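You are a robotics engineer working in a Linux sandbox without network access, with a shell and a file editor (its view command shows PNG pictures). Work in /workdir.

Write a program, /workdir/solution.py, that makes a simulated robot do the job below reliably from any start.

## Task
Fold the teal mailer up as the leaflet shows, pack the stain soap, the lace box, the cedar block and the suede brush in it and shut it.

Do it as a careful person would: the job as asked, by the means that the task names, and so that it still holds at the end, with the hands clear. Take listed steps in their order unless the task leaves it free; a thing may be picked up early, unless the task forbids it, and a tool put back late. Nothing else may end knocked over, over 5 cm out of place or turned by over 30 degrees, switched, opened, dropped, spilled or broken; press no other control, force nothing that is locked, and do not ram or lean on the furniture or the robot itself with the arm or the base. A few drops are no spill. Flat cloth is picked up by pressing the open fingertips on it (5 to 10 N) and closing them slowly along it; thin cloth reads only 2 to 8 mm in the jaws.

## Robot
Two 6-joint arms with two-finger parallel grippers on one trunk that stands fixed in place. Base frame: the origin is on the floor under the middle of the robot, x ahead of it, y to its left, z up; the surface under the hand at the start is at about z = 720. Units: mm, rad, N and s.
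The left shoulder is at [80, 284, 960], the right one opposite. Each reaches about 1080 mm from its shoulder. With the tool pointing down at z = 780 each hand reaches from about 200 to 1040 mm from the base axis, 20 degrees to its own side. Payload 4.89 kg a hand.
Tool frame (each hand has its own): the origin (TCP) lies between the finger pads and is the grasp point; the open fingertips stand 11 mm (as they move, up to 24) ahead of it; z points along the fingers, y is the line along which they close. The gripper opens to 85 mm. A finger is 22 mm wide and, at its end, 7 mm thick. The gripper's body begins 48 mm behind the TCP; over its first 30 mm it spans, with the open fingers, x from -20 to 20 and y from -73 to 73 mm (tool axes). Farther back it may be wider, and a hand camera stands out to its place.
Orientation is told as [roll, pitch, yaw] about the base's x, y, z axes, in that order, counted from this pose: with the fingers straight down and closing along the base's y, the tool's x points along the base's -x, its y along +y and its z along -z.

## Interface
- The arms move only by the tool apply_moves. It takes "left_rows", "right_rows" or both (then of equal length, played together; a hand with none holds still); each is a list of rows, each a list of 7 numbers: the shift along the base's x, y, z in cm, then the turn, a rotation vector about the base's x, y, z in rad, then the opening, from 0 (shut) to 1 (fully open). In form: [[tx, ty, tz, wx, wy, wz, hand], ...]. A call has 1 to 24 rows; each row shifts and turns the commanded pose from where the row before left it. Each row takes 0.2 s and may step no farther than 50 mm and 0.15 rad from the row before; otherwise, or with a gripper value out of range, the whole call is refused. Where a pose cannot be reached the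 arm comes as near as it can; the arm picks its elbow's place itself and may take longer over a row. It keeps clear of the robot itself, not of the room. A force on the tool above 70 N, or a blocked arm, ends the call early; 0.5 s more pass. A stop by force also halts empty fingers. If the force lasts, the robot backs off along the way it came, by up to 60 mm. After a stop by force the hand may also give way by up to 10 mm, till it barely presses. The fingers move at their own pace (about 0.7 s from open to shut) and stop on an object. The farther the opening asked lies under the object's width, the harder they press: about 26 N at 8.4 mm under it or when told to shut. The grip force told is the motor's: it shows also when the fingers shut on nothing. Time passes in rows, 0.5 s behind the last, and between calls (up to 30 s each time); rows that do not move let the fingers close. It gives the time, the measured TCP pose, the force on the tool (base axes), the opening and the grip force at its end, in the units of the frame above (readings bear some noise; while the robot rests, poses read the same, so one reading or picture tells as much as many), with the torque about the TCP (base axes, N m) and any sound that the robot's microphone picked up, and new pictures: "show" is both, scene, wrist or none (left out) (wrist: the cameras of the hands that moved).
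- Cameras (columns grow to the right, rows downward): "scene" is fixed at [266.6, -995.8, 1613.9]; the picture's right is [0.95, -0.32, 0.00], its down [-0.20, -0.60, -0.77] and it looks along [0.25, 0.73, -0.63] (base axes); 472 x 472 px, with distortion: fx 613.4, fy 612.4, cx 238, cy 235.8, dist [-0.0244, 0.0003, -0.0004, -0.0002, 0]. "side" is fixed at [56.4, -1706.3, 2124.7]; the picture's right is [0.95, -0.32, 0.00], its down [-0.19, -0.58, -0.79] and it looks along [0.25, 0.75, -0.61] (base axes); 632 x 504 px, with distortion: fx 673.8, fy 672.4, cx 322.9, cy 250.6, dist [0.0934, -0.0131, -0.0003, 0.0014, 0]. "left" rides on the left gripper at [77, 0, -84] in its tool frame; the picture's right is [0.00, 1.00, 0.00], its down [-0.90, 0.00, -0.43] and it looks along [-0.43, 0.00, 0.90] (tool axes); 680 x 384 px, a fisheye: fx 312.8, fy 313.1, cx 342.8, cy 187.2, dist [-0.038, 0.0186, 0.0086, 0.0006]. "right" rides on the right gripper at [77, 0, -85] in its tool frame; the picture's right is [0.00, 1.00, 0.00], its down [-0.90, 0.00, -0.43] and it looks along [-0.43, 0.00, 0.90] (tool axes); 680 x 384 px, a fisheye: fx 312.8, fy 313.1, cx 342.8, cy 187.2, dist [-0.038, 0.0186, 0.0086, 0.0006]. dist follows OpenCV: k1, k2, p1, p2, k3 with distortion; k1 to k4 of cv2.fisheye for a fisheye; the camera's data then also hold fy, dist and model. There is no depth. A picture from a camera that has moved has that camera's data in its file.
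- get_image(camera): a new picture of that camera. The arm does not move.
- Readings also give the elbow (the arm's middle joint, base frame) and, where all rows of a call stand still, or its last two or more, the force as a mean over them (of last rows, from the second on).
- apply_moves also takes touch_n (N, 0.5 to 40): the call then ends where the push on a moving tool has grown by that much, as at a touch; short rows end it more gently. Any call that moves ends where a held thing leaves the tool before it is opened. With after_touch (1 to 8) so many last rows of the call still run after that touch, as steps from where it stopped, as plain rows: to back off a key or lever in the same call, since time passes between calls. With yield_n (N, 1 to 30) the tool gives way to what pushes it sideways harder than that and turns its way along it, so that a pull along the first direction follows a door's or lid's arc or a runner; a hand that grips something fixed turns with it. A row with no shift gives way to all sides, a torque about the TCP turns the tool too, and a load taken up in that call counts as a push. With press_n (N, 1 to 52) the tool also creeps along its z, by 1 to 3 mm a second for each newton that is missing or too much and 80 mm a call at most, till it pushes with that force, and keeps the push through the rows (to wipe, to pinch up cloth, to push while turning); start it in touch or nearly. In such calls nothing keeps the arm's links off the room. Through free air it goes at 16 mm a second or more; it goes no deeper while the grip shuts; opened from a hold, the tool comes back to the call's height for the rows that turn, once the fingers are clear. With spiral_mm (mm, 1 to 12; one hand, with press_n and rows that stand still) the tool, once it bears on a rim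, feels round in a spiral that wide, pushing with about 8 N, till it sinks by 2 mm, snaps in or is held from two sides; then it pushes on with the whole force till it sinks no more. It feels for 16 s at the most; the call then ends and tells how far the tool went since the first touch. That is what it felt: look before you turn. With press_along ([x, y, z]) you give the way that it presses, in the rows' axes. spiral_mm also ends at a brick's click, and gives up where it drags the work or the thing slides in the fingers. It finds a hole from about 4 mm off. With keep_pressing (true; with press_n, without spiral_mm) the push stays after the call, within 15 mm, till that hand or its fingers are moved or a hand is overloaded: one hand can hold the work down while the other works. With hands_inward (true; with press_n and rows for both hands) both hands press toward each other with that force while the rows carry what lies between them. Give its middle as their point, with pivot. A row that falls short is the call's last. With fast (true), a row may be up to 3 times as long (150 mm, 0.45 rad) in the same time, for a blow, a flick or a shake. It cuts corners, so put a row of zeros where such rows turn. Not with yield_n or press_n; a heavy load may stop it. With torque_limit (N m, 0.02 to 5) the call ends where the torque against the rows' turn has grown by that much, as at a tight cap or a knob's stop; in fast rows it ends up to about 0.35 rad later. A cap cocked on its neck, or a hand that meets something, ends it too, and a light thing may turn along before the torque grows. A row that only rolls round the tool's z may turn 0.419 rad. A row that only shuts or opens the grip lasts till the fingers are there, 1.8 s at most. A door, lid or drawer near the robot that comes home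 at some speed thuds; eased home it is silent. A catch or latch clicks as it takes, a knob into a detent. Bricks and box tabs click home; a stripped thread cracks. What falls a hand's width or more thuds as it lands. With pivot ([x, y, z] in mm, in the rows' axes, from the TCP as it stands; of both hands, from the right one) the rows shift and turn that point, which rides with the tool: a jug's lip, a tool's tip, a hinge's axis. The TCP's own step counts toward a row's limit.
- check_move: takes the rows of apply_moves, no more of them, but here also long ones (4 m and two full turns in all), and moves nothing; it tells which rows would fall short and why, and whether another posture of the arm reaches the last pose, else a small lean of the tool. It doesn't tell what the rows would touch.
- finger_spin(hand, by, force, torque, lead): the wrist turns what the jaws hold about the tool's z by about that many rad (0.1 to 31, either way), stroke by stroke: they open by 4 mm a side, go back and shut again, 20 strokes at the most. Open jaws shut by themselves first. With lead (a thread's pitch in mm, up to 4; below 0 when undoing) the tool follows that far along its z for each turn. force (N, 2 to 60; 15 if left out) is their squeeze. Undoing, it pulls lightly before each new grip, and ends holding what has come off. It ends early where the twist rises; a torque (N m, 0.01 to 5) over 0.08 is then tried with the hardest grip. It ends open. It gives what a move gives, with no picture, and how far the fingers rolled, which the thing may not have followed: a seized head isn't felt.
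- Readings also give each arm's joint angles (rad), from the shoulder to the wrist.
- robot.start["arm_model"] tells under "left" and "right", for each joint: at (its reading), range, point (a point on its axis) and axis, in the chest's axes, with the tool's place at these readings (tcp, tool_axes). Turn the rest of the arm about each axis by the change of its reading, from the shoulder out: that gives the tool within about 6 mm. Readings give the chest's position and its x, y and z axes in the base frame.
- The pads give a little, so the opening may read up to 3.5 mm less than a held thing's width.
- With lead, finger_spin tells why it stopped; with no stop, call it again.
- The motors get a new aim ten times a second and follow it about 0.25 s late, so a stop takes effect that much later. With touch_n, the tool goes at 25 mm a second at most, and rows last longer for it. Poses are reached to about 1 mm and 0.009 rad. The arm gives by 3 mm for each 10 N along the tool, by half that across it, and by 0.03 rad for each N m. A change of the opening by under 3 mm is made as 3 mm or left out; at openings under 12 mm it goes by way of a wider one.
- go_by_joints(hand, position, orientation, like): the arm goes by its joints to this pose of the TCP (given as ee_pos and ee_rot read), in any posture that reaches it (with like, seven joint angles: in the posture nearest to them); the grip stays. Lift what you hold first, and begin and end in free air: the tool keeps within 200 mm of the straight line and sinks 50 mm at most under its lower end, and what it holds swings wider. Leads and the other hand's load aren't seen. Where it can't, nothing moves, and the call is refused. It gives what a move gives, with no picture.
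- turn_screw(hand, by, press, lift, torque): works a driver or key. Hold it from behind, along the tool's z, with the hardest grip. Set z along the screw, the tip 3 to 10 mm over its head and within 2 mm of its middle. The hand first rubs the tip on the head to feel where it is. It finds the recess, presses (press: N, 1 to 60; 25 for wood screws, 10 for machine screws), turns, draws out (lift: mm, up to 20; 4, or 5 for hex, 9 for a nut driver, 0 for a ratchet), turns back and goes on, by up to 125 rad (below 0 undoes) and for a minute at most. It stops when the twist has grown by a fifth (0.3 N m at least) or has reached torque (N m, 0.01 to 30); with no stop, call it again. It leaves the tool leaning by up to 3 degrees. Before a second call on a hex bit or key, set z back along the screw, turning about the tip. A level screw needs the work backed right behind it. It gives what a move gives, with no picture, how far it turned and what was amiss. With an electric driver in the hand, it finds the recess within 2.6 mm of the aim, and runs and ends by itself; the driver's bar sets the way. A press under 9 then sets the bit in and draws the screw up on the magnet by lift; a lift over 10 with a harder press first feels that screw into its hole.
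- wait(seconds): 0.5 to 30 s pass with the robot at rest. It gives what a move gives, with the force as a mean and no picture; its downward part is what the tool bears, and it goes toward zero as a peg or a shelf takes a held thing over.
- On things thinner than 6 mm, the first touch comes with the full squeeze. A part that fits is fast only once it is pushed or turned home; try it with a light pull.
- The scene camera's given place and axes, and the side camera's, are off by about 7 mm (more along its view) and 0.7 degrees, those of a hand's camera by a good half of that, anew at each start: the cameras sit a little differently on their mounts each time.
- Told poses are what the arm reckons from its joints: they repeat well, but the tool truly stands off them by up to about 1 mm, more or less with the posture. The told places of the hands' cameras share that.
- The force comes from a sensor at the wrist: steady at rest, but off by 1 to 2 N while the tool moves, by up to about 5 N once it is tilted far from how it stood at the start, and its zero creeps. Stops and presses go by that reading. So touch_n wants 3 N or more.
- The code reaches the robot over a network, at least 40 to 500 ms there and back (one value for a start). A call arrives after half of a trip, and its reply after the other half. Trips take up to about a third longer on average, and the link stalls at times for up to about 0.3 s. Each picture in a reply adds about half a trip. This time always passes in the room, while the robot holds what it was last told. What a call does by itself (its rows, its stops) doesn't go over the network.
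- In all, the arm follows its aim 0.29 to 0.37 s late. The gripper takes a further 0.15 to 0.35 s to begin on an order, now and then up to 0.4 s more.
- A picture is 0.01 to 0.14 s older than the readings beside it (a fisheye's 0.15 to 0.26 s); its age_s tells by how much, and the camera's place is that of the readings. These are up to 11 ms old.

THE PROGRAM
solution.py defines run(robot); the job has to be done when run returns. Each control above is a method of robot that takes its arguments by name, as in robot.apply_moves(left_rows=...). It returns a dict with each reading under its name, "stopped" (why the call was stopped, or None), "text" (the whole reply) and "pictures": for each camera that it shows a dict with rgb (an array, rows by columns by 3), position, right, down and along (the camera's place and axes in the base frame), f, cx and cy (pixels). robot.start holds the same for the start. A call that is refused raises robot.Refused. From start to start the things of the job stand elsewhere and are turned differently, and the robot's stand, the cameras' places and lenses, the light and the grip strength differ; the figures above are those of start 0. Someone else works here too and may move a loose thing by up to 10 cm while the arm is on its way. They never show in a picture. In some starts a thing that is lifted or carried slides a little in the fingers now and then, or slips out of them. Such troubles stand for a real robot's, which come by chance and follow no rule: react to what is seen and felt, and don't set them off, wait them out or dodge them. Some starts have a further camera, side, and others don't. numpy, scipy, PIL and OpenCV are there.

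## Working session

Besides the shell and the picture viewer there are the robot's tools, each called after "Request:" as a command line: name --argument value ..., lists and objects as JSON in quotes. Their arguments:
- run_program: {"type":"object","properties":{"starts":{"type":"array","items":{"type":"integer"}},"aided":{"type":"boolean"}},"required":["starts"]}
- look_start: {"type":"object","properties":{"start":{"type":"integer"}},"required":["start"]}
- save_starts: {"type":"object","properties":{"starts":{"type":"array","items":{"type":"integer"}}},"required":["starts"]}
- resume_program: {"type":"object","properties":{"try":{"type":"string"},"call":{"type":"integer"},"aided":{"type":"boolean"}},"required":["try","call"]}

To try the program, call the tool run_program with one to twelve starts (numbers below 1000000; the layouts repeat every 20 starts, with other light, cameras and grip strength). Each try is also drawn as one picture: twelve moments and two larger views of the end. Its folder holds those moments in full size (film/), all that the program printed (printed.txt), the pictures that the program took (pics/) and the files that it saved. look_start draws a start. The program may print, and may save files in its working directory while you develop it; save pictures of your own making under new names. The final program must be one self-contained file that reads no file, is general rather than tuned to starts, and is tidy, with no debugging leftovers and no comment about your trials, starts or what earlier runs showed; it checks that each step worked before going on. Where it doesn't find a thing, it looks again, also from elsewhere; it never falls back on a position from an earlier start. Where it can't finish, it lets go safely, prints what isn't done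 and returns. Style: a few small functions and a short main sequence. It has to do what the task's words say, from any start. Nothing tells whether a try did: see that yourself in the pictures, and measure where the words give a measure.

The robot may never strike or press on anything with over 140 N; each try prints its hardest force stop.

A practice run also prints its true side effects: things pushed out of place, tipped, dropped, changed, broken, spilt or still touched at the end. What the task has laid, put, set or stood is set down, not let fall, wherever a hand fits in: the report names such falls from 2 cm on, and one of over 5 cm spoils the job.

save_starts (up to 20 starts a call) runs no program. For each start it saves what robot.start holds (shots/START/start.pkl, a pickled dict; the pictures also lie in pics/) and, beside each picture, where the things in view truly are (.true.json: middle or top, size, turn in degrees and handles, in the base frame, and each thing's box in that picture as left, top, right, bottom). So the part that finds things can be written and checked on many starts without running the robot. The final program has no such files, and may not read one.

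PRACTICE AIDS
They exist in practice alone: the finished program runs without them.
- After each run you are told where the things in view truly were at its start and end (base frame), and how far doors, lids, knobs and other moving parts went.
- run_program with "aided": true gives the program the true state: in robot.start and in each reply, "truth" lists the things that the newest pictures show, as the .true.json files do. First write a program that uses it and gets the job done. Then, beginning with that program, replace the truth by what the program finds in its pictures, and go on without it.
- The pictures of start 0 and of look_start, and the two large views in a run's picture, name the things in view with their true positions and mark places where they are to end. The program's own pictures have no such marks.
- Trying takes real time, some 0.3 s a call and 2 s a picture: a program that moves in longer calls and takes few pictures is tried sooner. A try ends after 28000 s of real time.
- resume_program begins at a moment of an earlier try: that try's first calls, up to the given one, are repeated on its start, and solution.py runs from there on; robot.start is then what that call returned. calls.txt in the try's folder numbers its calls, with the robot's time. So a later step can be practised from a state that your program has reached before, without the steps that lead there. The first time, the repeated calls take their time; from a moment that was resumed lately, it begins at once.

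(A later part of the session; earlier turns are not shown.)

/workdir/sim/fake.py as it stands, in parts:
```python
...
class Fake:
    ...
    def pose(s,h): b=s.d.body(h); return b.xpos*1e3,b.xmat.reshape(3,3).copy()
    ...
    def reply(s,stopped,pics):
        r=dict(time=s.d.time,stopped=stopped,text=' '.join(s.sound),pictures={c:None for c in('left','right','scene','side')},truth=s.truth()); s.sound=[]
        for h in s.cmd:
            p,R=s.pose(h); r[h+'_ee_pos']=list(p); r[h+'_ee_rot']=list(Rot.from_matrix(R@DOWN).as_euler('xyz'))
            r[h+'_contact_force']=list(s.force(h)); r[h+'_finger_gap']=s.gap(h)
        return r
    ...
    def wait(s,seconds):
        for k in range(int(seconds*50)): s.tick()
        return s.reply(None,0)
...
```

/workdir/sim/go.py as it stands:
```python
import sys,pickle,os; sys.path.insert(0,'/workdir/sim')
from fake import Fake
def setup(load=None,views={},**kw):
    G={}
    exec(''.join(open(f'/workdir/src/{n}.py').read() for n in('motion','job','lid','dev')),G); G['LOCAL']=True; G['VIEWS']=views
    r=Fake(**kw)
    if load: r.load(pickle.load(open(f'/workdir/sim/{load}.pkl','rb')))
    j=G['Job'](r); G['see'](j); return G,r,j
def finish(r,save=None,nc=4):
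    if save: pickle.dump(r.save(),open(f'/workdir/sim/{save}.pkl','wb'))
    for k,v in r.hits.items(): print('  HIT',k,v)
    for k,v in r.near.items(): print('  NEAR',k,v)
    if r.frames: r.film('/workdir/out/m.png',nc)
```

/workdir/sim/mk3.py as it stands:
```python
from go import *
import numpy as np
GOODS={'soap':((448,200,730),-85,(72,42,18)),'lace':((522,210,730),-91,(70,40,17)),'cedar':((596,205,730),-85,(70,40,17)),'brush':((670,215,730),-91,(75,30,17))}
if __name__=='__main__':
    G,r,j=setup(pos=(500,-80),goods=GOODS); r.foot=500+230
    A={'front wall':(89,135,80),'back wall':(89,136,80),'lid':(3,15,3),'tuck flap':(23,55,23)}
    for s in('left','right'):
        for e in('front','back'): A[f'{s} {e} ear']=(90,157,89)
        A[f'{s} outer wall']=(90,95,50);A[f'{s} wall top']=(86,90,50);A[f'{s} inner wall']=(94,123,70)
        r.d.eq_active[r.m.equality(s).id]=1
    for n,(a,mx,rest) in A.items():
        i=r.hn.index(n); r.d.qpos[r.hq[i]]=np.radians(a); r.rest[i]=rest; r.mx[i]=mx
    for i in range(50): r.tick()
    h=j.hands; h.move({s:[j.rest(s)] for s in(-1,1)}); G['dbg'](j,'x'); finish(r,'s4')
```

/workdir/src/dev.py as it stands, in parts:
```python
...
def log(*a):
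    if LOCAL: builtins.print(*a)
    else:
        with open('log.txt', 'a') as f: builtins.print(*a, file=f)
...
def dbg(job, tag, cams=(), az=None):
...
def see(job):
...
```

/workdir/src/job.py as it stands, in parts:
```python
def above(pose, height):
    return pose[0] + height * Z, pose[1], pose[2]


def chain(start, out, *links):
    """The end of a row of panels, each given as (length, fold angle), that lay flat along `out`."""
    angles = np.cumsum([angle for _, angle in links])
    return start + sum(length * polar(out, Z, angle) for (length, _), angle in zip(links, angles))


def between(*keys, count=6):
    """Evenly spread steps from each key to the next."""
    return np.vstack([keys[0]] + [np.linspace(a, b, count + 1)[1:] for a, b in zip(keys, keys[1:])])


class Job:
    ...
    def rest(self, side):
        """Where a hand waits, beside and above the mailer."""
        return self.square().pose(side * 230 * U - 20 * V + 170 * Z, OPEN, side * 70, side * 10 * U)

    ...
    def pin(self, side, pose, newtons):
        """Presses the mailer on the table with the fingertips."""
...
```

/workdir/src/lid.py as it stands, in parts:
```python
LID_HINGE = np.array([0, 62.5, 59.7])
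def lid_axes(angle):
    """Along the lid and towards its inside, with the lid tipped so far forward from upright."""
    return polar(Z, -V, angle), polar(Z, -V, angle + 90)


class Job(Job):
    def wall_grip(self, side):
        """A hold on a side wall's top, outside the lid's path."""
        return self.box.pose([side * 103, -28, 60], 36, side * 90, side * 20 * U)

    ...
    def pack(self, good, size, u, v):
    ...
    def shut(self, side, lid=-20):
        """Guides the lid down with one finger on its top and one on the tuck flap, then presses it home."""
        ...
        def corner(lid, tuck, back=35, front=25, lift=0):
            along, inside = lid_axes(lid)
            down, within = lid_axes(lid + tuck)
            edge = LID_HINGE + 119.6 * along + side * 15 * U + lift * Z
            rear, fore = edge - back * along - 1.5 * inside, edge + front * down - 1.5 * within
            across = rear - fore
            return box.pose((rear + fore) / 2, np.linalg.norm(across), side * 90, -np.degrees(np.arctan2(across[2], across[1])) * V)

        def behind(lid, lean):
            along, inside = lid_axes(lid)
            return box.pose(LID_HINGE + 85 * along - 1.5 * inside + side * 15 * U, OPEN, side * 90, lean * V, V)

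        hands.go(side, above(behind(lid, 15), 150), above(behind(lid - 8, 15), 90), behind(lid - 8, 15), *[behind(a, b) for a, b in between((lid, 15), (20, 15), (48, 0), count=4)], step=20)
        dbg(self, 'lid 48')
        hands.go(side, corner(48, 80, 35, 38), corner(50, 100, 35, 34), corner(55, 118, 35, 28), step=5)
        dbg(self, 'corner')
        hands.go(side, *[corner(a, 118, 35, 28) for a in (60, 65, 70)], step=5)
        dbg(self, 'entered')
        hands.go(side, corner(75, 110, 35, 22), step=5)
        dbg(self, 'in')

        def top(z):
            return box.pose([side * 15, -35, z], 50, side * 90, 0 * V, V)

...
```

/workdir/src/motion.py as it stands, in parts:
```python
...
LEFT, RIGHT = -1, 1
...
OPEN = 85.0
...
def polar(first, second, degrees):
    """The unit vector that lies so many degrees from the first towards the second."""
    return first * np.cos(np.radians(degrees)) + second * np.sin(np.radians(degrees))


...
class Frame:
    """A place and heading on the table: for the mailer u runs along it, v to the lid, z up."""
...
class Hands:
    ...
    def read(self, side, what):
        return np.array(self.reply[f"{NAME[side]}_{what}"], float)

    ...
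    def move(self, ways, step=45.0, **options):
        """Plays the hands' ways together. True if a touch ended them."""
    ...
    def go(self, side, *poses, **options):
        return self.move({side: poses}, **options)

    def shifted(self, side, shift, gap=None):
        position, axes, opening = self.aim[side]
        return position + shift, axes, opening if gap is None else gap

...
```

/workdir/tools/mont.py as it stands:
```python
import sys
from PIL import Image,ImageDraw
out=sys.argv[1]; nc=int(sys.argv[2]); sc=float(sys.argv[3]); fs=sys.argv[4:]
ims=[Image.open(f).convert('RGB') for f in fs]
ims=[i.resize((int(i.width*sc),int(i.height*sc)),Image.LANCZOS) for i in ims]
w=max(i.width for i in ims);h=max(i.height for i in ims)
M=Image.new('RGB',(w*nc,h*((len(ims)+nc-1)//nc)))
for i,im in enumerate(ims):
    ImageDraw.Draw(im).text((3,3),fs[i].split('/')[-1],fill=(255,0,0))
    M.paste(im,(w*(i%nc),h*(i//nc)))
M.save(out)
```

View /workdir/out/m.png

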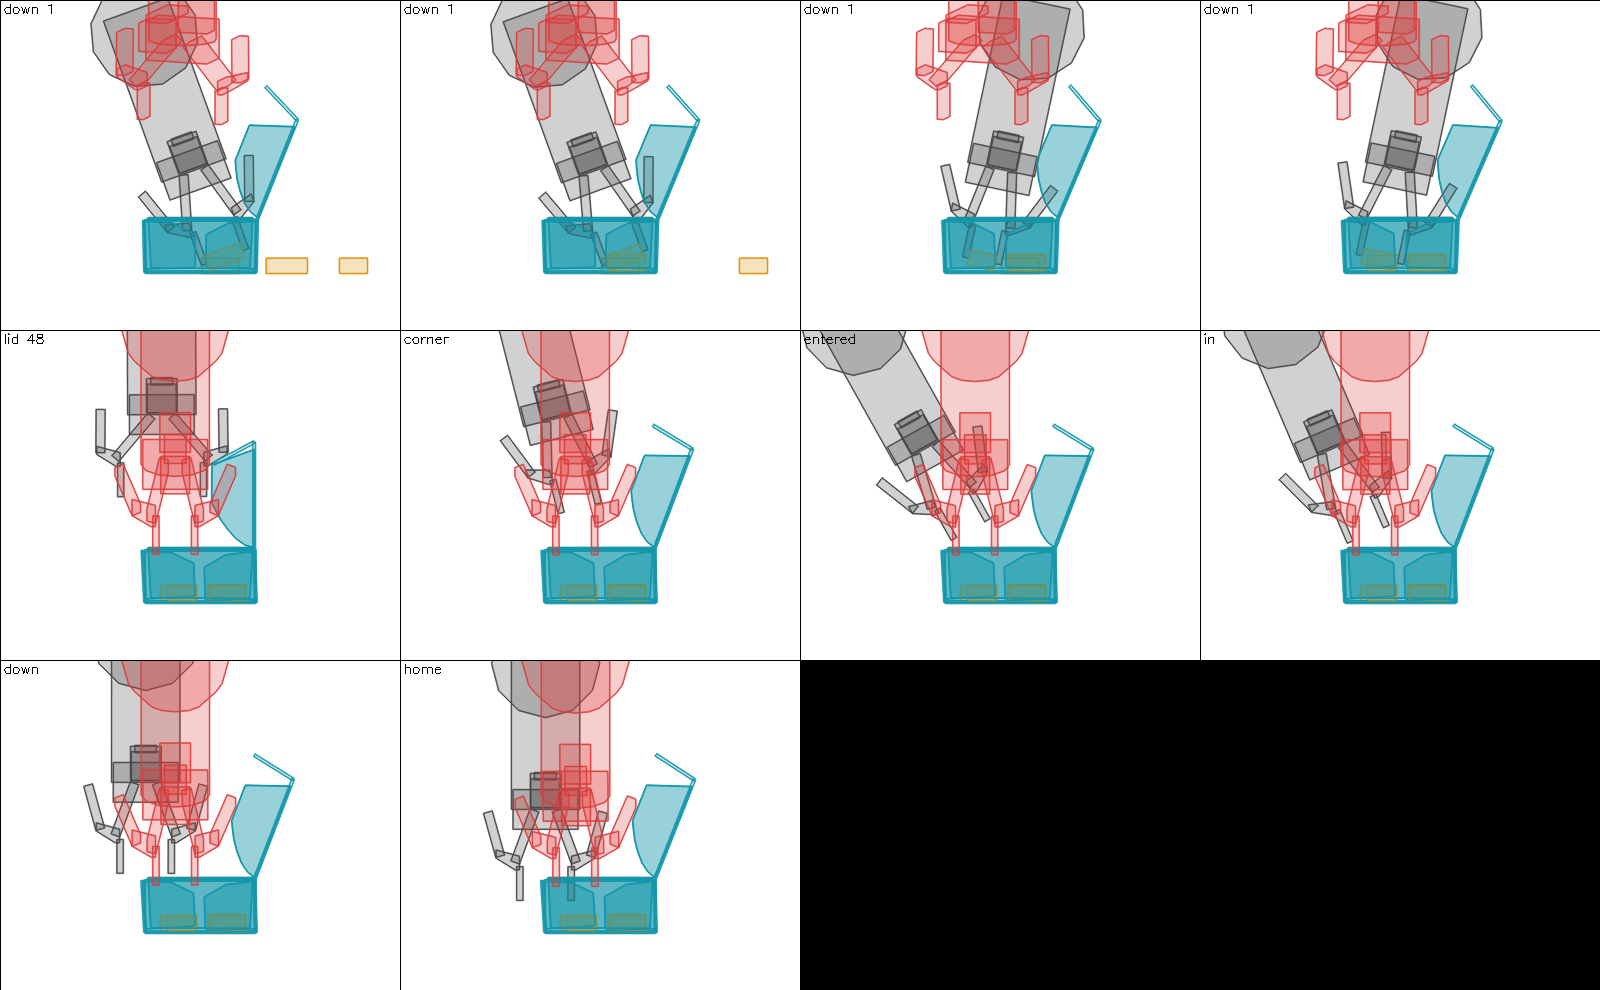

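```bash
cd /workdir && python3 - <<'E'
s=open('src/lid.py').read()
a=s.index("        def behind("); b=s.index("        dbg(self, 'corner')")
s=s[:a]+'''        def behind(lid, lean):
            edge = LID_HINGE + 119.6 * lid_axes(lid)[0] + side * 15 * U
            return box.pose(edge + 2 * V - 30 * lid_axes(max(lid, -lean))[0], OPEN, side * 90, lean * V, V)

        hands.go(side, above(behind(lid, 5), 130), above(behind(lid - 10, 5), 70), behind(lid - 10, 5),
                 *[behind(a, b) for a, b in between((lid, 5), (10, 12), (38, 22), count=4)], corner(48, 40, 35, 40), step=20)
        dbg(self, 'lid 48')
        hands.go(side, corner(49, 60, 35, 39), corner(50, 80, 35, 38), corner(52, 100, 35, 34), corner(55, 118, 35, 28), step=5)
'''+s[b:]
open('src/lid.py','w').write(s)
E
cat > sim/t6.py <<'E'
from go import *
from mk3 import GOODS
V2=[(90,0,(0,0,120),.9)]
G,r,j=setup('s6',goods=GOODS,views={k:V2 for k in('lid 48','corner','entered','in','down','home')})
G['ONLY']=('LID','TF','LLW','RLW','BW'); h=j.hands
try:
    g=j.wall_grip(1); h.go(1,G['above'](g,60)); j.pin(1,g,35)
    j.shut(-1)
finally: finish(r,None,3)
E
sim/r t6.py
cat > exp/g2.py <<'E'
DBG={k:['left'] for k in ('gripped','down 1','down 0')}|{k:['right','left'] for k in ('packed',)}|{k:['right','left','scene'] for k in('lid 48','corner','entered','in','down','home','shut')}
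ONLY=('LID','TF','LLW','RLW','BW','FW')
GOODS={'soap':((527,296),-85,(72,42,18)),'lace':((601,307),-91,(70,40,17)),'cedar':((675,302),-85,(70,40,17)),'brush':((749,313),-91,(75,30,17))}
def run(robot):
    j=Job(robot); see(j); h=j.hands
    for n,u,v in(('soap',38,30),('cedar',-38,30),('brush',38,-22),('lace',-38,-25)):
        p,y,sz=GOODS[n]; j.pack(Frame([p[0],p[1],729],y),sz,u,v)
    see(j)
    g=j.wall_grip(1); h.go(1,above(g,60)); j.pin(1,g,35)
    j.shut(-1)
    h.move({LEFT:[j.rest(LEFT)],RIGHT:[h.shifted(RIGHT,60*Z),j.rest(RIGHT)]})
    h.wait(10)
    dbg(j,'end',('scene','left','right'))
E
./mk g2
```

```text
lid 48     t=59 | [-0.9 -0.2] -0.1 BW=92 LLW=92 LID=44 RLW=92 TF=65
corner     t=61 | [-1.3 -0. ] -0.2 BW=92 LLW=92 LID=51 RLW=92 TF=120
entered    t=63 | [-1.5  0.3] -0.3 BW=92 LLW=92 LID=67 RLW=92 TF=120
in         t=63 | [-1.6  0.4] -0.3 BW=92 LLW=92 LID=72 RLW=92 TF=113
down       t=66 | [-2.1  0.4] -0.3 BW=92 LLW=92 LID=85 RLW=92 TF=93
home       t=69 | [-2.7  0.5] -0.4 BW=92 LLW=92 LID=91 RLW=92 TF=88
shut       t=70 | [-3.   0.5] -0.4 BW=92 LLW=92 LID=91 RLW=92 TF=89 soap[35 29 12]-0 lace[-42 -24  11]-1 cedar[-41  31  11]-1 brush[ 35 -21  11]-1
  HIT ('', 'left palm', 'tuck flap') 1.8
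```

View /workdir/out/m.png

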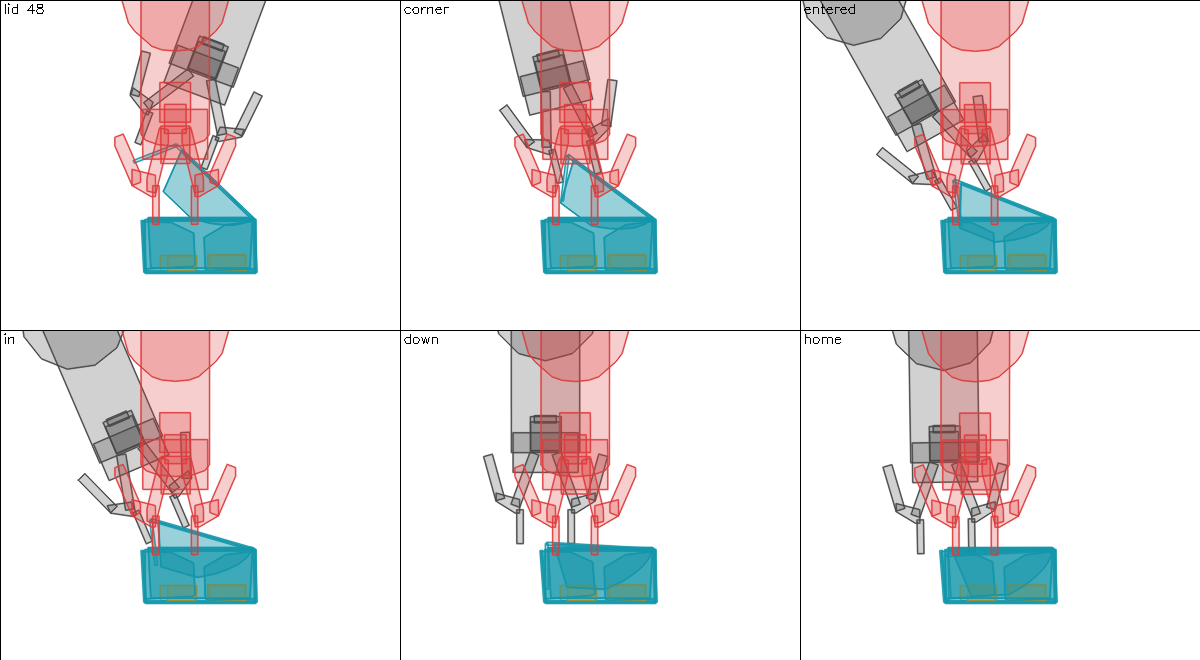

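```bash
cd /workdir && sed -i 's/ - 30 \* lid_axes(max(lid, -lean))\[0\]/ - 24 * lid_axes(max(lid, -lean))[0]/' src/lid.py && ./mk g2 && tail -5 runs/031_start13/calls.txt
```

```text
253 422.9 s get_image
254 425.6 s apply_moves
255 425.7 s get_image
256 425.9 s get_image
257 426.1 s get_image
```

Request:
resume_program --try "031_start13" --call 254 --aided true

```text
start 13: the program ran to its end; ended at 537 s after 82 calls; force stops 0; side effects: none; picture: runs/032_start13/film.png
truly, at the start (base frame, mm): teal mailer middle [578.0, -114.0, 721.0], turned -118.0 degrees; stain soap middle [527.0, 296.0, 738.0], turned -85.0 degrees; teal mailer inside top [582.0, -116.0, 723.0], turned -118.0 degrees; lace box middle [601.0, 307.0, 737.0], turned -91.0 degrees; cedar block middle [675.0, 302.0, 737.0], turned -85.0 degrees; suede brush middle [749.0, 313.0, 737.0], turned -91.0 degrees; teal mailer lid middle [737.0, -197.0, 721.0], turned to 0.0 degrees (shut 90.0, open 0.0); teal mailer back wall middle [659.0, -156.0, 721.0], turned to -0.0 degrees (shut 90.0, open 0.0); teal mailer right lid wing middle [688.0, -294.0, 721.0], turned to 0.0 degrees (shut 90.0, open 0.0); teal mailer tuck flap middle [813.0, -237.0, 721.0], turned to -0.0 degrees (shut 90.0, open 0.0); teal mailer left lid wing middle [789.0, -102.0, 721.0], turned to 0.0 degrees (shut 90.0, open 0.0); teal mailer right back ear middle [601.0, -264.0, 721.0], turned to 0.0 degrees (shut 90.0, open 0.0); teal mailer left back ear middle [714.0, -47.0, 721.0], turned to 0.0 degrees (shut 90.0, open 0.0); leaflet middle [958.0, -92.0, 853.0], turned -88.0 degrees; teal mailer right outer wall middle [519.0, -227.0, 721.0], turned to 0.0 degrees (shut 90.0, open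 0.0); goods board middle [638.0, 305.0, 724.0], turned -88.0 degrees
truly, at the end (base frame, mm): teal mailer middle [572.0, -80.0, 721.0], turned -92.0 degrees; stain soap middle [535.0, 281.0, 738.0], turned -84.0 degrees; teal mailer inside top [576.0, -80.0, 723.0], turned -92.0 degrees; suede brush middle [751.0, 313.0, 737.0], turned -91.0 degrees; teal mailer right wall top middle [569.0, -175.0, 780.0], turned to 85.2 degrees (shut 90.0, open 0.0); teal mailer left wall top middle [576.0, 16.0, 780.0], turned to 84.3 degrees (shut 90.0, open 0.0); teal mailer right outer wall middle [569.0, -178.0, 751.0], turned to 89.5 degrees (shut 90.0, open 0.0); teal mailer left outer wall middle [576.0, 19.0, 751.0], turned to 89.5 degrees (shut 90.0, open 0.0); teal mailer right inner wall middle [569.0, -171.0, 752.0], turned to 94.1 degrees (shut 90.0, open 0.0); teal mailer left inner wall middle [576.0, 12.0, 752.0], turned to 95.0 degrees (shut 90.0, open 0.0); teal mailer right lid wing middle [569.0, -164.0, 756.0], turned to 97.4 degrees (shut 90.0, open 0.0); goods board middle [638.0, 305.0, 724.0], turned -88.0 degrees; teal mailer lid middle [572.0, -80.0, 777.0], turned to 90.9 degrees (shut 90.0, open 0.0); teal mailer front wall middle [510.0, -77.0, 750.0], turned to 89.1 degrees (shut 90.0, open 0.0); teal mailer tuck flap middle [513.0, -77.0, 749.0], turned to 88.7 degrees (shut 90.0, open 0.0); teal mailer back wall middle [633.0, -82.0, 751.0], turned to 91.3 degrees (shut 90.0, open 0.0)
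truly, parts that move: teal mailer lid turns from 90 (shut) to 0 (open) degrees: 0 at the start, -36.2 to 91.2 on the way, 90.9 at the end; teal mailer back wall turns from 90 (shut) to 0 (open) degrees: -0 at the start, -0 to 91.3 on the way, 91.3 at the end; teal mailer right lid wing turns from 90 (shut) to 0 (open) degrees: 0 at the start, 0 to 172 on the way, 97.4 at the end; teal mailer tuck flap turns from 90 (shut) to 0 (open) degrees: -0 at the start, -0 to 113.2 on the way, 88.7 at the end; teal mailer left lid wing turns from 90 (shut) to 0 (open) degrees: 0 at the start, 0 to 169.6 on the way, 95.9 at the end; teal mailer right back ear turns from 90 (shut) to 0 (open) degrees: 0 at the start, 0 to 89.5 on the way, 89.5 at the end; teal mailer left back ear turns from 90 (shut) to 0 (open) degrees: 0 at the start, 0 to 0 on the way, 0 at the end; teal mailer right outer wall turns from 90 (shut) to 0 (open) degrees: 0 at the start, 0 to 90.4 on the way, 89.5 at the end
```

```bash
cd /workdir && W=260 ./lg 032; ls runs/032_start13/pics | grep png | tr '\n' ' '
```

```text
/workdir/runs/032_start13
gripped t=429 |l [-374 -52 26] F[-0.1 -0.6 27.7] g34 |r [231 -14 171] F[0. -0.6 -0.7] g85 |box [0. 0.] 0.0 BW=90 FW=90 LID=-18 RLW=98 TF=66
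down 0 t=438 |l [38 27 15] F[0. -0.6 0. ] g36 |r [230 -13 170] F[-0.6 -1.1 -0.6] g85 |box [0. 0.] 0.0 BW=90 FW=90 LLW=96 LID=-18 RLW=98
packed t=442 |l [-190 -46 110] F[-0.2 -0.1 -0.5] g48 |r [230 -13 170] F[0.3 -0.5 0. ] g85 |box [0. 0.] 0.0 FW=90 LLW=96 LID=-18 RLW=98 
gripped t=445 |l [-385 91 17] F[0.3 0.1 0.3] g40 |r [230 -14 170] F[-0.1 -0.2 0. ] g85 |box [0. 0.] 0.0 BW=90 FW=90 LID=-18 RLW=98 TF=66
down 1 t=452 |l [-39 26 17] F[0.1 -0.6 0.2] g40 |r [230 -13 170] F[-0.1 -0.4 -0.3] g85 |box [0. 0.] 0.0 BW=90 FW=90 LLW=96 LID=-18
packed t=455 |l [-189 -45 110] F[0.4 -0.2 -0.3] g46 |r [230 -13 170] F[-0.3 -0.8 -0.5] g85 |box [0. 0.] 0.0 FW=90 LLW=96 RLW=98 cedar[-38 28 11]0
gripped t=459 |l [-399 167 18] F[0.2 -0.5 2.1] g24 |r [230 -13 170] F[0.1 -0.5 -0.7] g85 |box [0. 0.] 0.0 BW=90 FW=90 LLW=96 LID=-18 RLW=98 TF=66
down 0 t=466 |l [39 -20 12] F[-0.3 -0.2 0.6] g24 |r [230 -14 170] F[0. -0.4 -0.6] g85 |box [0. 0.] 0.0 BW=90 FW=90 LLW=96 LID=-18 RLW=98
packed t=470 |l [-190 -44 110] F[-0.2 -0.2 -0.1] g36 |r [230 -14 170] F[0.2 -0.8 -0.3] g85 |box [0. 0.] 0.0 FW=90 LLW=96 LID=-18 RLW=98 TF=66 cedar[-38 28 11]0
gripped t=474 |l [-387 19 18] F[-0.5 -0.4 0.5] g39 |r [230 -14 170] F[-0.4 -0.3 -0.8] g85 |box [0. 0.] 0.0 BW=90 FW=90 LID=-18 RLW=98 TF=66
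down 1 t=480 |l [-37 -23 15] F[-0.1 0.2 1. ] g39 |r [230 -14 170] F[0. -0.6 -0.8] g85 |box [0. 0.] 0.0 BW=90 FW=90 LLW=96 LID=-18
packed t=483 |l [-190 -45 110] F[0.3 -0.4 0.2] g46 |r [230 -14 170] F[0.1 -0.8 -0.3] g85 |box [0. 0.] 0.0 FW=90 LLW=96 RLW=98 lace [-37 -24 11]0 cedar[-38 36 11]1
lid 48 t=500 |l [-14 -32 132] F[-0.3 0.2 3.4] g72 |r [103 -27 58] F[-1.2 -4.6 32.2] g38 |box [0. 0.] 0.0 BW=91 FW=90 LLW=96 LID=44 RLW=98 TF=66
corner t=504 |l [-14 -24 106] F[1.6 -4. 5. ] g37 |r [103 -26 58] F[0.8 -0.9 2.5] g36 |box [0.9 2. ] 0.0 BW=91 FW=90 LLW=96 LID=52 RLW=98 TF=112
entered t=506 |l [-15 -32 81] F[-0.9 -1.9 2.4] g37 |r [103 -26 59] F[-0.5 -0.2 2.8] g36 |box [-0.1 4. ] 0.0 BW=91 FW=90 LLW=96 LID=68 RLW=97 TF=110
in t=508 |l [-15 -37 75] F[-0.1 -1.9 3.3] g37 |r [103 -26 59] F[-0.2 -0.4 2.8] g36 |box [-0.1 4. ] 0.0 BW=91 FW=90 LLW=96 LID=73 RLW=97 TF=101
down t=511 |l [-15 -61 65] F[-0.2 -0.8 2.9] g50 |r [103 -26 58] F[-0.3 -0.3 2.9] g36 |box [-0.1 3. ] 0.0 BW=91 FW=89 LLW=96 LID=86 RLW=97 TF=93
home t=520 |l [-15 -56 54] F[-1.1 5.1 16.1] g53 |r [103 -26 58] F[-0.1 -0.1 2.6] g36 |box [-0.1 3. ] 0.0 BW=91 FW=89 LLW=96 LID=91 RLW=97 TF=89
shut t=522 |l [-15 -61 159] F[-0.6 -0.2 -0.4] g50 |r [103 -26 58] F[0.5 -0.2 2.4] g36 |box [-0.1 3. ] 0.0 BW=91 FW=89 LLW=96 LID=91 RLW=97 TF=89 lace [-38 -21 11]0 cedar[-38 36 12]1
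end t=537 |l [-230 -29 169] F[0.8 -0.1 -0.4] g85 |r [230 -12 169] F[-0.1 -0.9 -0.7] g85 |box [-0.1 3. ] 0.0 BW=91 FW=89 LLW=96 LID=91 RLW=97 TF=89 lace [-38 -21 11]0 cedar[-38 36 12]1
299_left.png 303_left.png 306_right.png 307_left.png 309_left.png 312_left.png 314_right.png 315_left.png 317_left.png 321_left.png 323_right.png 324_left.png 326_left.png 329_left.png 331_right.png 332_left.png 333_scene.png 341_right.png 342_left.png 343_scene.png 346_right.png 347_left.png 348_scene.png 350_right.png 351_left.png 352_scene.png 354_right.png 355_left.png 356_scene.png 358_right.png 359_left.png 360_scene.png 370_right.png 371_left.png 372_scene.png 374_right.png 375_left.png 376_scene.png 379_scene.png 380_left.png 381_right.png 
```

View /workdir/runs/032_start13/film.png

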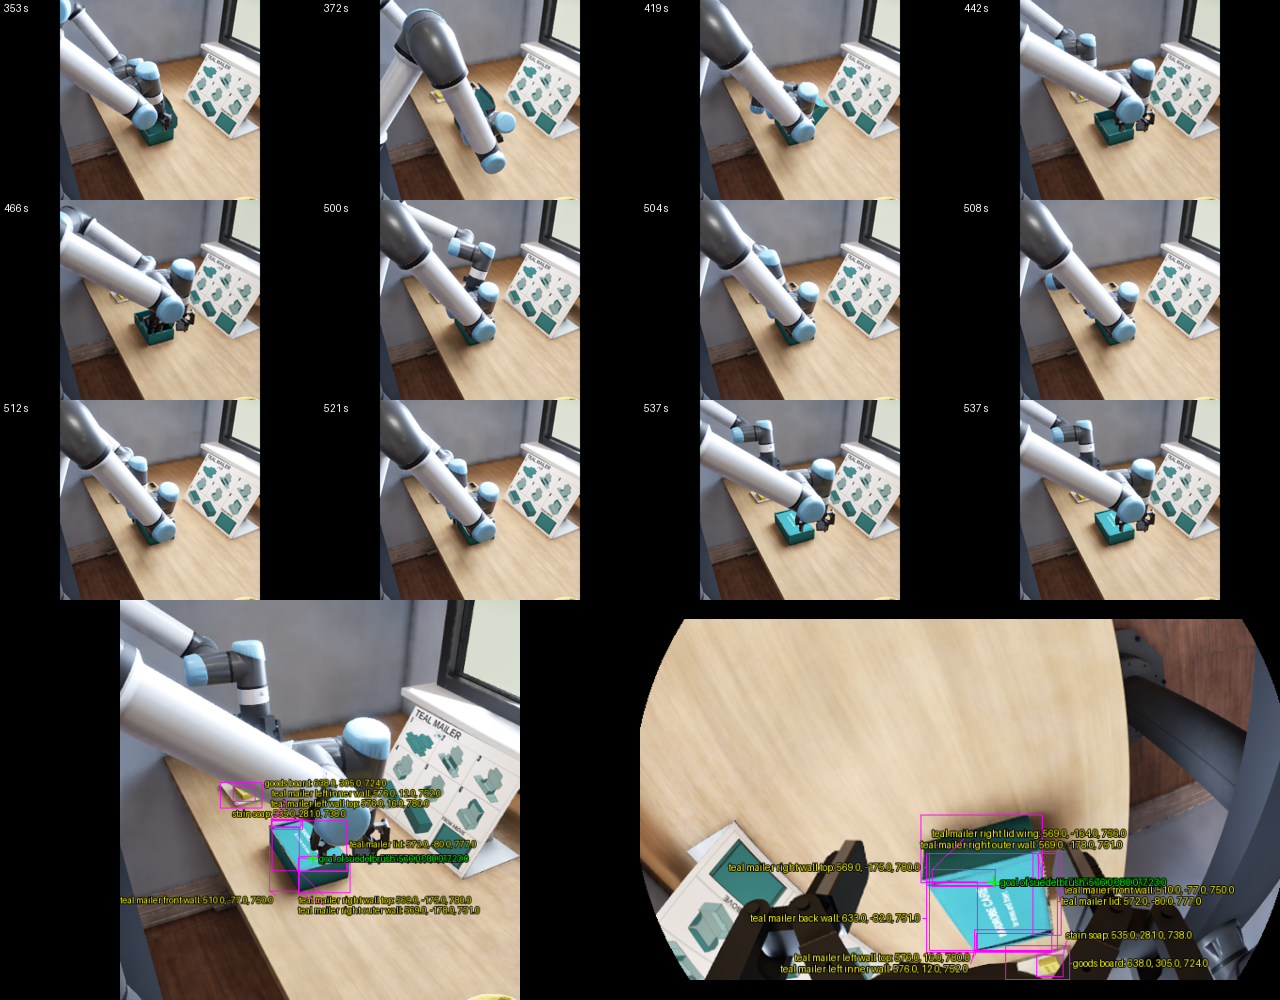

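```bash
cd /workdir && P=runs/032_start13/pics; python3 tools/mont.py out/m.png 2 1 $P/299_left.png $P/317_left.png $P/331_right.png $P/332_left.png $P/326_left.png $P/380_left.png; grep -n 'held thing' runs/032_start13/log.txt | cut -c1-200
```

```text
2:   STOP stopped in row 3 (left hand): the held thing left the tool; the commanded pose is now the measured one
15:   STOP stopped in row 7 (left hand): the held thing left the tool; the commanded pose is now the measured one
```

View /workdir/out/m.png

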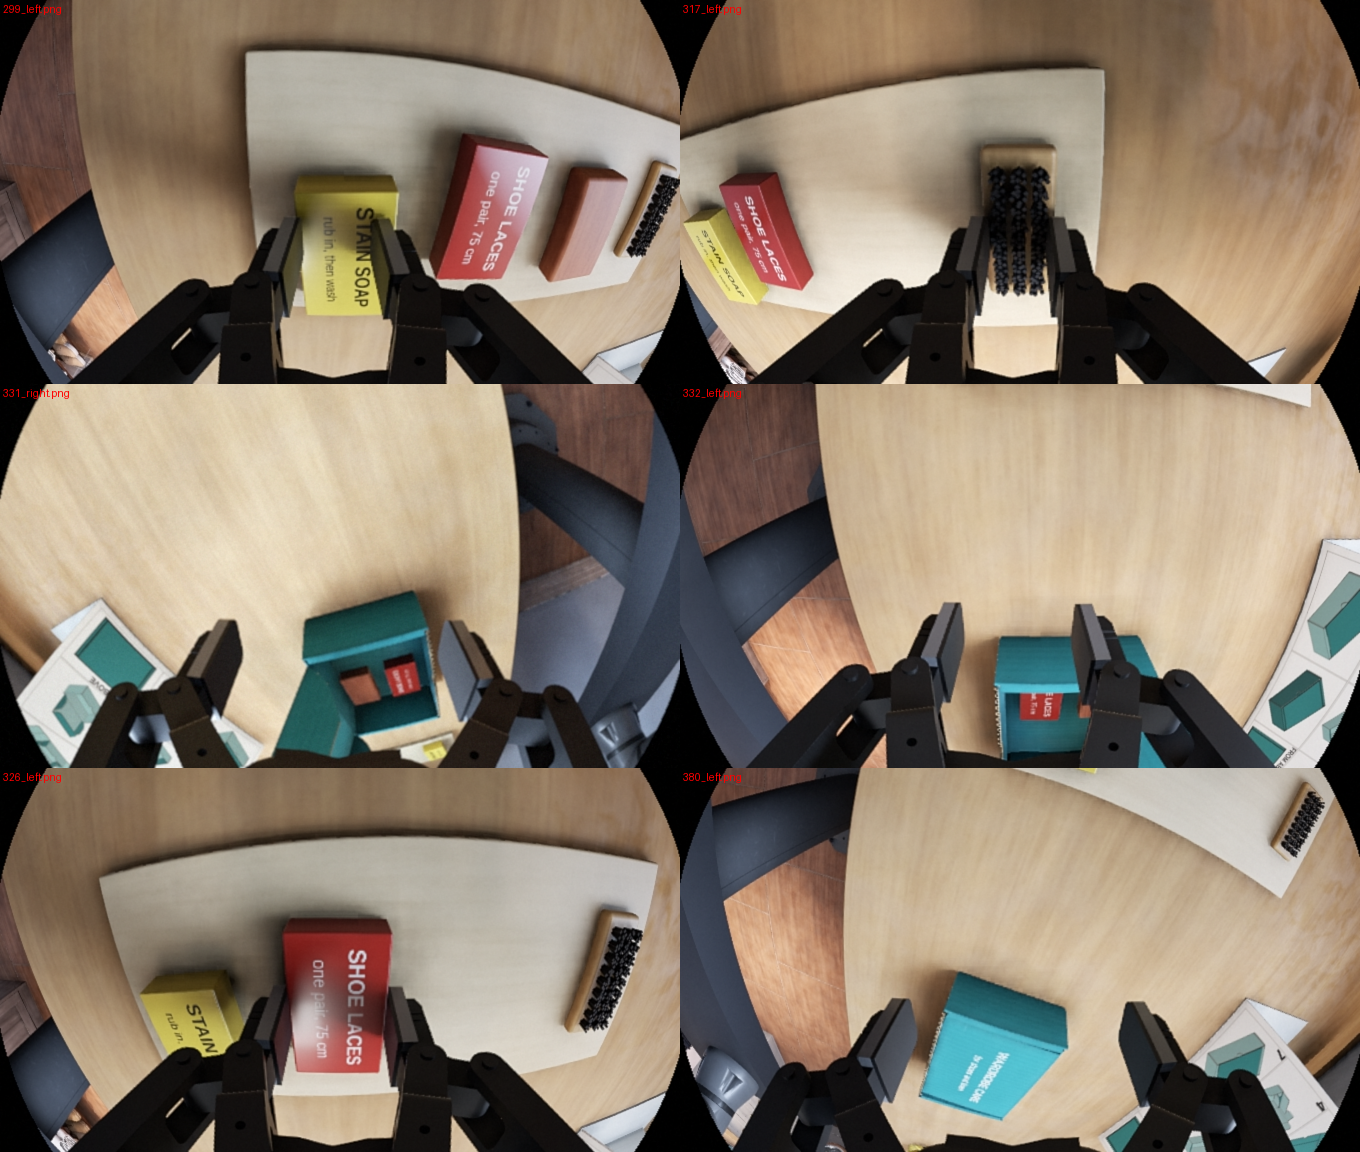

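```bash
cd /workdir && for s in 7 0; do echo == $s; tail -n 9 runs/030_start$s/log.txt | sed 's/ tilt 0//; s/\[ */[/g; s/  */ /g' | cut -c1-230; tail -2 runs/030_start$s/printed.txt| cut -c1-250; done; echo == 3; head -5 runs/030_start3/log.txt | cut -c1-200; head -30 runs/030_start3/calls.txt | awk '{printf "%s ",$2}'; echo; echo == 13;  tail -n 16 runs/030_start13/log.txt | sed 's/ tilt 0//; s/\[ */[/g; s/  */ /g' | cut -c1-200
```

```text
== 7
ear t=317 |l [-59 45 14] F[-0.5 1.1 2.1] g0 |r [30 -2 7] F[-2.1 -3.4 19.2] g20 
ear done t=322 |l [-139 22 19] F[0.4 0.9 -0.1] g0 |r [30 -2 7] F[-1.5 -3.8 19.3] g20 
nudged t=325 |l [-165 100 126] F[0.6 1.2 0.5] g0 |r [30 -2 7] F[-1.6 -3.7 19.6] g20 
nudged t=328 |l [-150 -95 71] F[0.8 0.7 0.4] g0 |r [30 -2 7] F[0.4 -3. 19.4] g20 
pushed low -0.9 t=348 |l [-224 -1 0] F[-11.5 1.6 2.4] g0 |r [30 -2 7] F[-1.2 -7.4 45.8] g22 
peeled t=362 |l [-231 0 36] F[-0.8 1. 0.2] g0 |r [30 -2 7] F[-1.3 -7.1 45.9] g22 2:11 6:14 12:13 20:14 30:15 42:15 54:15
raised t=367 |l [-103 1 84] F[-2.2 1.6 2.6] g56 |r [33 -1 7] F[6. -5.9 44.9] g22 |box [4. 1.] 0.0 BW=80 FW=80 LBE=96 LFE=96 LIW=36 LLW=1 LOW=91 LWT=12 RBE=89 RFE=90
 STOP stopped in row 24 (right hand): the force on the tool passed its limit at 70 N (the readings are from after the stop); the commanded pose is now the measured one
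 NOTE t=372 stops so far: 1, the hardest at 70 N
    raise Failed(why)
<run_path>.Failed: stopped in row 24 (right hand): the force on the tool passed its limit at 70 N (the readings are from after the stop); the commanded pose is now the measured one
== 0
palm t=279 |l [-95 34 24] F[-2.5 -2.4 39.2] g14 |r [32 0 8] F[1.8 0.4 -0.4] g20 
seat t=292 |l [-94 33 15] F[-5.9 -1.8 63.4] g11 |r [32 1 9] F[3.4 4.3 1.3] g19 
 NOTE t=293 heard: click, click
side done t=296 |l [-95 -41 120] F[0.1 1.7 0.3] g26 |r [32 0 8] F[1. 0.5 -0.7] g20 |box [1. 19.] -6.0 BW=88 FW=87 LFE=90 LWT=85 LID=6 RBE=88 RFE=89
pushed low -0.6 t=317 |l [-30 -2 7] F[-6.3 -5.7 41.6] g22 |r [222 0 0] F[11.2 -2.2 2.8] g0 
peeled t=329 |l [-31 -2 7] F[-6.3 -5.2 41.7] g22 |r [230 0 35] F[-0.5 -0.4 0. ] g0 2:13 6:13 12:13 20:14 30:14 42:17 54:12
raised t=334 |l [-31 -1 7] F[-7.6 -4.6 42. ] g22 |r [103 1 83] F[2.8 1.2 3. ] g55 |box [-2.4 3.8] -1.0 FW=88 LBE=90 LFE=90 LIW=94 LOW=90 LWT=85 RIW=39 ROW=90 RWT=12
 STOP stopped in row 24 (left hand): the force on the tool passed its limit at 70 N (the readings are from after the stop); the commanded pose is now the measured one
 NOTE t=340 stops so far: 1, the hardest at 70 N
    raise Failed(why)
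<run_path>.Failed: stopped in row 24 (left hand): the force on the tool passed its limit at 70 N (the readings are from after the stop); the commanded pose is now the measured one
== 3
   STOP stopped in row 4 (right hand): the held thing left the tool; the commanded pose is now the measured one
pushed low -1.1 t=45 |l [ -21 -129    0] F[ -2.  -15.2   1.8] g0 |r [-10  39   7] F[ 2.7 -4.6 43.7] g20 
peeled     t=59 |l [ -21 -136   37] F[ 0.1  0.  -0.2] g0 |r [-10  37   7] F[ 2.3 -1.5 43.4] g20  2:16 6:16 12:16 20:16 30:17 42:20 54:19
over       t=66 |l [-21 -40  32] F[-0.9 -2.2  2.9] g0 |r [-10  38   7] F[ 2.3 -1.5 43.3] g20 
held       t=77 |l [-21 -40  32] F[-0.7 -1.7  2.5] g0 |r [-10  38   7] F[ 2.4 -1.6 43.3] g20 
3.8 5.5 7.8 8.8 12.0 13.8 14.9 16.8 17.8 18.9 20.0 21.1 22.2 23.3 24.4 25.4 26.5 27.6 29.2 30.3 32.4 33.5 35.8 36.9 38.0 39.9 41.0 42.0 43.1 44.2 
== 13
palm t=260 |l [-95 34 25] F[-6.4 0.3 33.6] g16 |r [31 1 7] F[0.3 0.8 2. ] g20 
seat t=271 |l [-94 35 20] F[-10.2 -5.5 65.6] g11 |r [31 0 7] F[0.8 0.4 1.4] g20 
palm t=280 |l [-94 33 17] F[-3.4 -3.5 42.8] g15 |r [31 0 7] F[0.9 -0.1 2.6] g20 
 NOTE t=285 heard: click, click
seat t=285 |l [-95 33 15] F[-6. 1.5 50. ] g10 |r [31 0 7] F[0.6 2. 3.9] g20 CLICK
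side done t=290 |l [-94 -40 120] F[-0.2 -0.1 -0.9] g26 |r [31 0 7] F[0.7 0.3 4.5] g20 |box [0. 19.] -3.0 BW=88 FW=85 LFE=90 LIW=95 LWT=84 LID=4 RBE=88 RFE=89
pushed low -1.0 t=310 |l [-30 -2 7] F[-0.9 -6.8 42.2] g22 |r [224 -1 0] F[11.9 -0.9 2.3] g0 
peeled t=324 |l [-30 -2 7] F[-1.1 -6.7 42.3] g22 |r [231 0 36] F[-0.7 -0.2 -0.3] g0 2:14 6:14 12:14 20:14 30:14 42:15 54:14
raised t=328 |l [-33 -1 7] F[-7.6 -5.2 42. ] g22 |r [103 0 84] F[1.6 -0.4 0.6] g55 |box [-3.1 1.8] -1.0 FW=88 LBE=90 LFE=90 LIW=95 LOW=90 LWT=84 RIW=36 ROW=90 RWT=12
roll t=334 |l [-32 -1 7] F[-5.6 -4.8 41.3] g21 |r [90 1 32] F[-11.8 -1.7 0.7] g21 
palm t=339 |l [-29 1 7] F[1.1 -0.3 38.8] g21 |r [93 35 19] F[-6.5 -3. 24.8] g14 
 NOTE t=346 heard: click, click
seat t=346 |l [-29 0 7] F[2.2 0.7 36.9] g22 |r [96 35 16] F[1.5 -1.6 49.6] g10 CLICK
side done t=352 |l [-29 1 7] F[0.6 -1. 38.8] g21 |r [95 -40 120] F[-0.9 -1.2 -0.9] g26 |box [0.6 7. ] 2.0 BW=89 FW=89 LBE=90 LFE=90 LIW=95 LOW=90 LWT=84 LID=4 RFE=90 RWT=85
 STOP stopped in row 5 (left hand): the held thing left the tool; the commanded pose is now the measured one
end t=357 |l [-229 -32 170] F[0.7 -0.3 -0.3] g85 |r [231 -8 171] F[-0.5 -0.5 -1. ] g85 |box [-0.4 7. ] 1.0 LFE=90 LIW=95 LOW=90 LWT=84 RFE=90 RIW=94 ROW=90 RWT=85
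```

```bash
cd /workdir && python3 tools/mont.py out/m.png 3 1 runs/030_start7/film/11_*.png runs/030_start0/film/11_*.png runs/030_start0/film/10_*.png; ls runs/025_start7 >/dev/null && sed -n '/def side_wall/,/def seat/p' runs/025_start7/solution.py | head -40
```

```text
    def side_wall(self, side):
        hands, box = self.hands, self.box
        out, grip = side * U, self.floor_grip(-side)
        base = 98.3 * out + 1.5 * Z
        hands.move({side: [hands.shifted(side, 90 * Z), box.pose(220 * out + 100 * Z, 0, side * 45, 7 * out)],
                    -side: [hands.shifted(-side, 30 * Z), above(grip, 90), above(grip, 6)]})
        self.peel(side, grip, base + 61.7 * out, out, 58, 0, 12)
        box = self.box

        def finger(point, gap, lean=8):
            return box.pose(point, gap, 0, lean * out, -out)

        hands.go(side, finger(base + 135 * out + 5 * Z, 0))
        way = []
        for wall, top, gap in between((0, 20, 0), (0, 48, 0), (45, 50, 20), (90, 55, 55), count=5):
            edge = chain(base, out, (58.4, wall), (6.7, top / 2), (54.6, top / 2))
            way.append(finger(edge - 16 * polar(out, Z, max(90, wall + top)) + 8 * out, gap))
        hands.go(side, *way)
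        dbg(self, 'raised')
        hands.go(side, finger(64 * out + 97 * Z, 55), finger(54 * out + 80 * Z, 52, 5), step=8)
        dbg(self, 'roll')
        for a in range(0, 76, 15):
            point = 93 * out + 64 * Z + 42 * polar(-out, -Z, a)
            hands.go(side, finger(point, 101 - point @ out, 0), step=4)
            dbg(self, 'roll')
        hands.go(side, self.box.pose(95 * out + 23 * Z, 0), self.box.pose(95 * out + 23 * Z, 0), step=3)
        dbg(self, 'squeezed')


import builtins
np.set_printoptions(precision=1, suppress=True, linewidth=200)
TRUTH = {}
def log(*a):
    if LOCAL: builtins.print(*a)
    else:
        with open('log.txt', 'a') as f: builtins.print(*a, file=f)
def short(k):
    k = k.replace('teal mailer ', '')
    return ''.join(w[0] for w in k.split()).upper() if k != 'lid' else 'LID'
def dbg(job, tag, cams=(), az=None):
```

View /workdir/out/m.png

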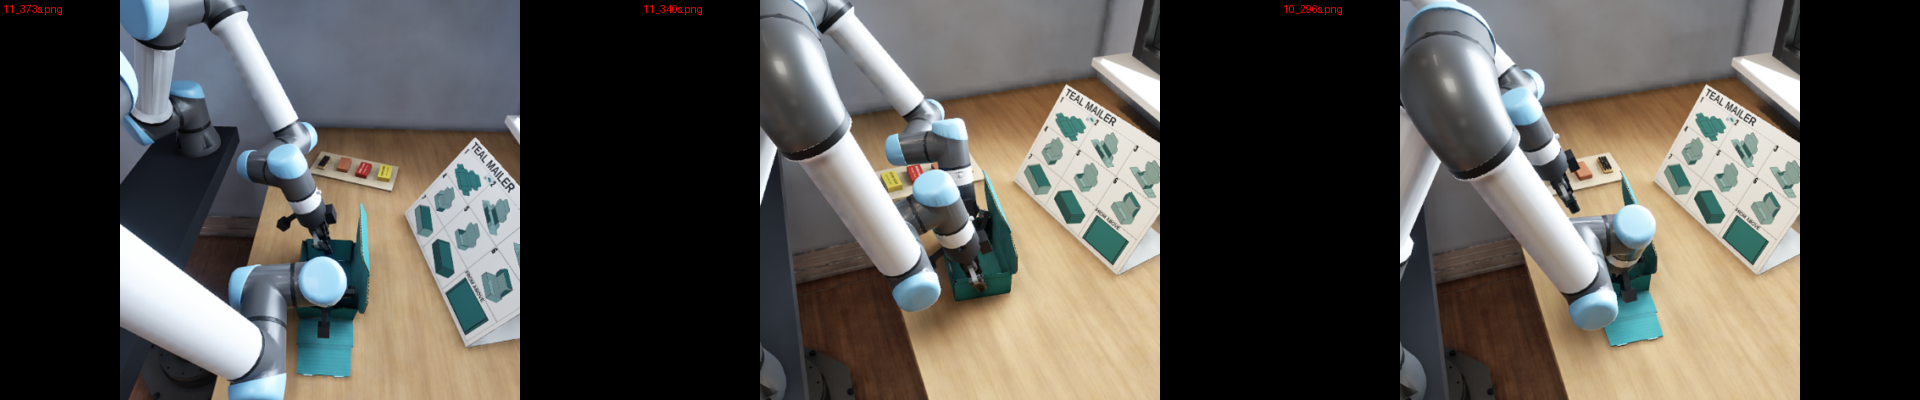

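```bash
cd /workdir && tail -8 runs/030_start0/calls.txt; cat > exp/g3.py <<'E'
ONLY=('RIW','ROW','RWT','RFE','RBE','FW','BW')
def run(robot):
    j=Job(robot); see(j); hands=j.hands; box=j.box; side=1; out=U; base=98.3*out+1.5*Z
    def finger(point, gap, outward=8, forward=18):
        return box.pose(point, gap, 0, outward * out - forward * V, -out)
    way = [finger(base + 135 * out + 5 * Z, 0, 22, 0)]
    for wall, top, gap, outward in between((0, 24, 0, 22), (3, 48, 0, 22), (45, 52, 20, 15), (90, 55, 55, 8), count=5):
        edge = chain(base, out, (58.4, wall), (6.7, top / 5), (54.6, top * 4 / 5))
        tip = edge - 19 * polar(out, Z, max(90 - outward, wall + top)) + (3 + wall / 18) * out
        way.append(finger(tip + max(0, 6 - tip[2]) * Z, gap, outward, wall / 5))
    for k,w in enumerate(way):
        hands.go(side,w)
        if k>1: dbg(j,'r%d'%k,('right','left') if k%3==0 else ())
    way = [finger(64 * out + 99 * Z, 58), finger(54 * out + 82 * Z, 62, 5)]
    for angle, outer in zip(range(0, 76, 15), (114, 110, 104, 103, 103, 103)):
        point = 93 * out + 66 * Z + (42 - angle / 12) * polar(-out, -Z, angle)
        way.append(finger(point, outer - point @ out, 0))
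    for k,w in enumerate(way):
        try: hands.go(side,w,step=4)
        except Failed: log(hands.reply['text'][:1500]); dbg(j,'fail',('right','left','scene')); return
        dbg(j,'roll%d'%k,('right','left'))
        log('    J',hands.read(LEFT,'joint angles').round(3).tolist())
E
./mk g3
```

```text
181 323.3 s apply_moves
182 324.9 s apply_moves
183 326.4 s apply_moves
184 328.0 s apply_moves
185 329.3 s apply_moves
186 334.1 s apply_moves
187 334.2 s get_image
188 339.9 s apply_moves
```

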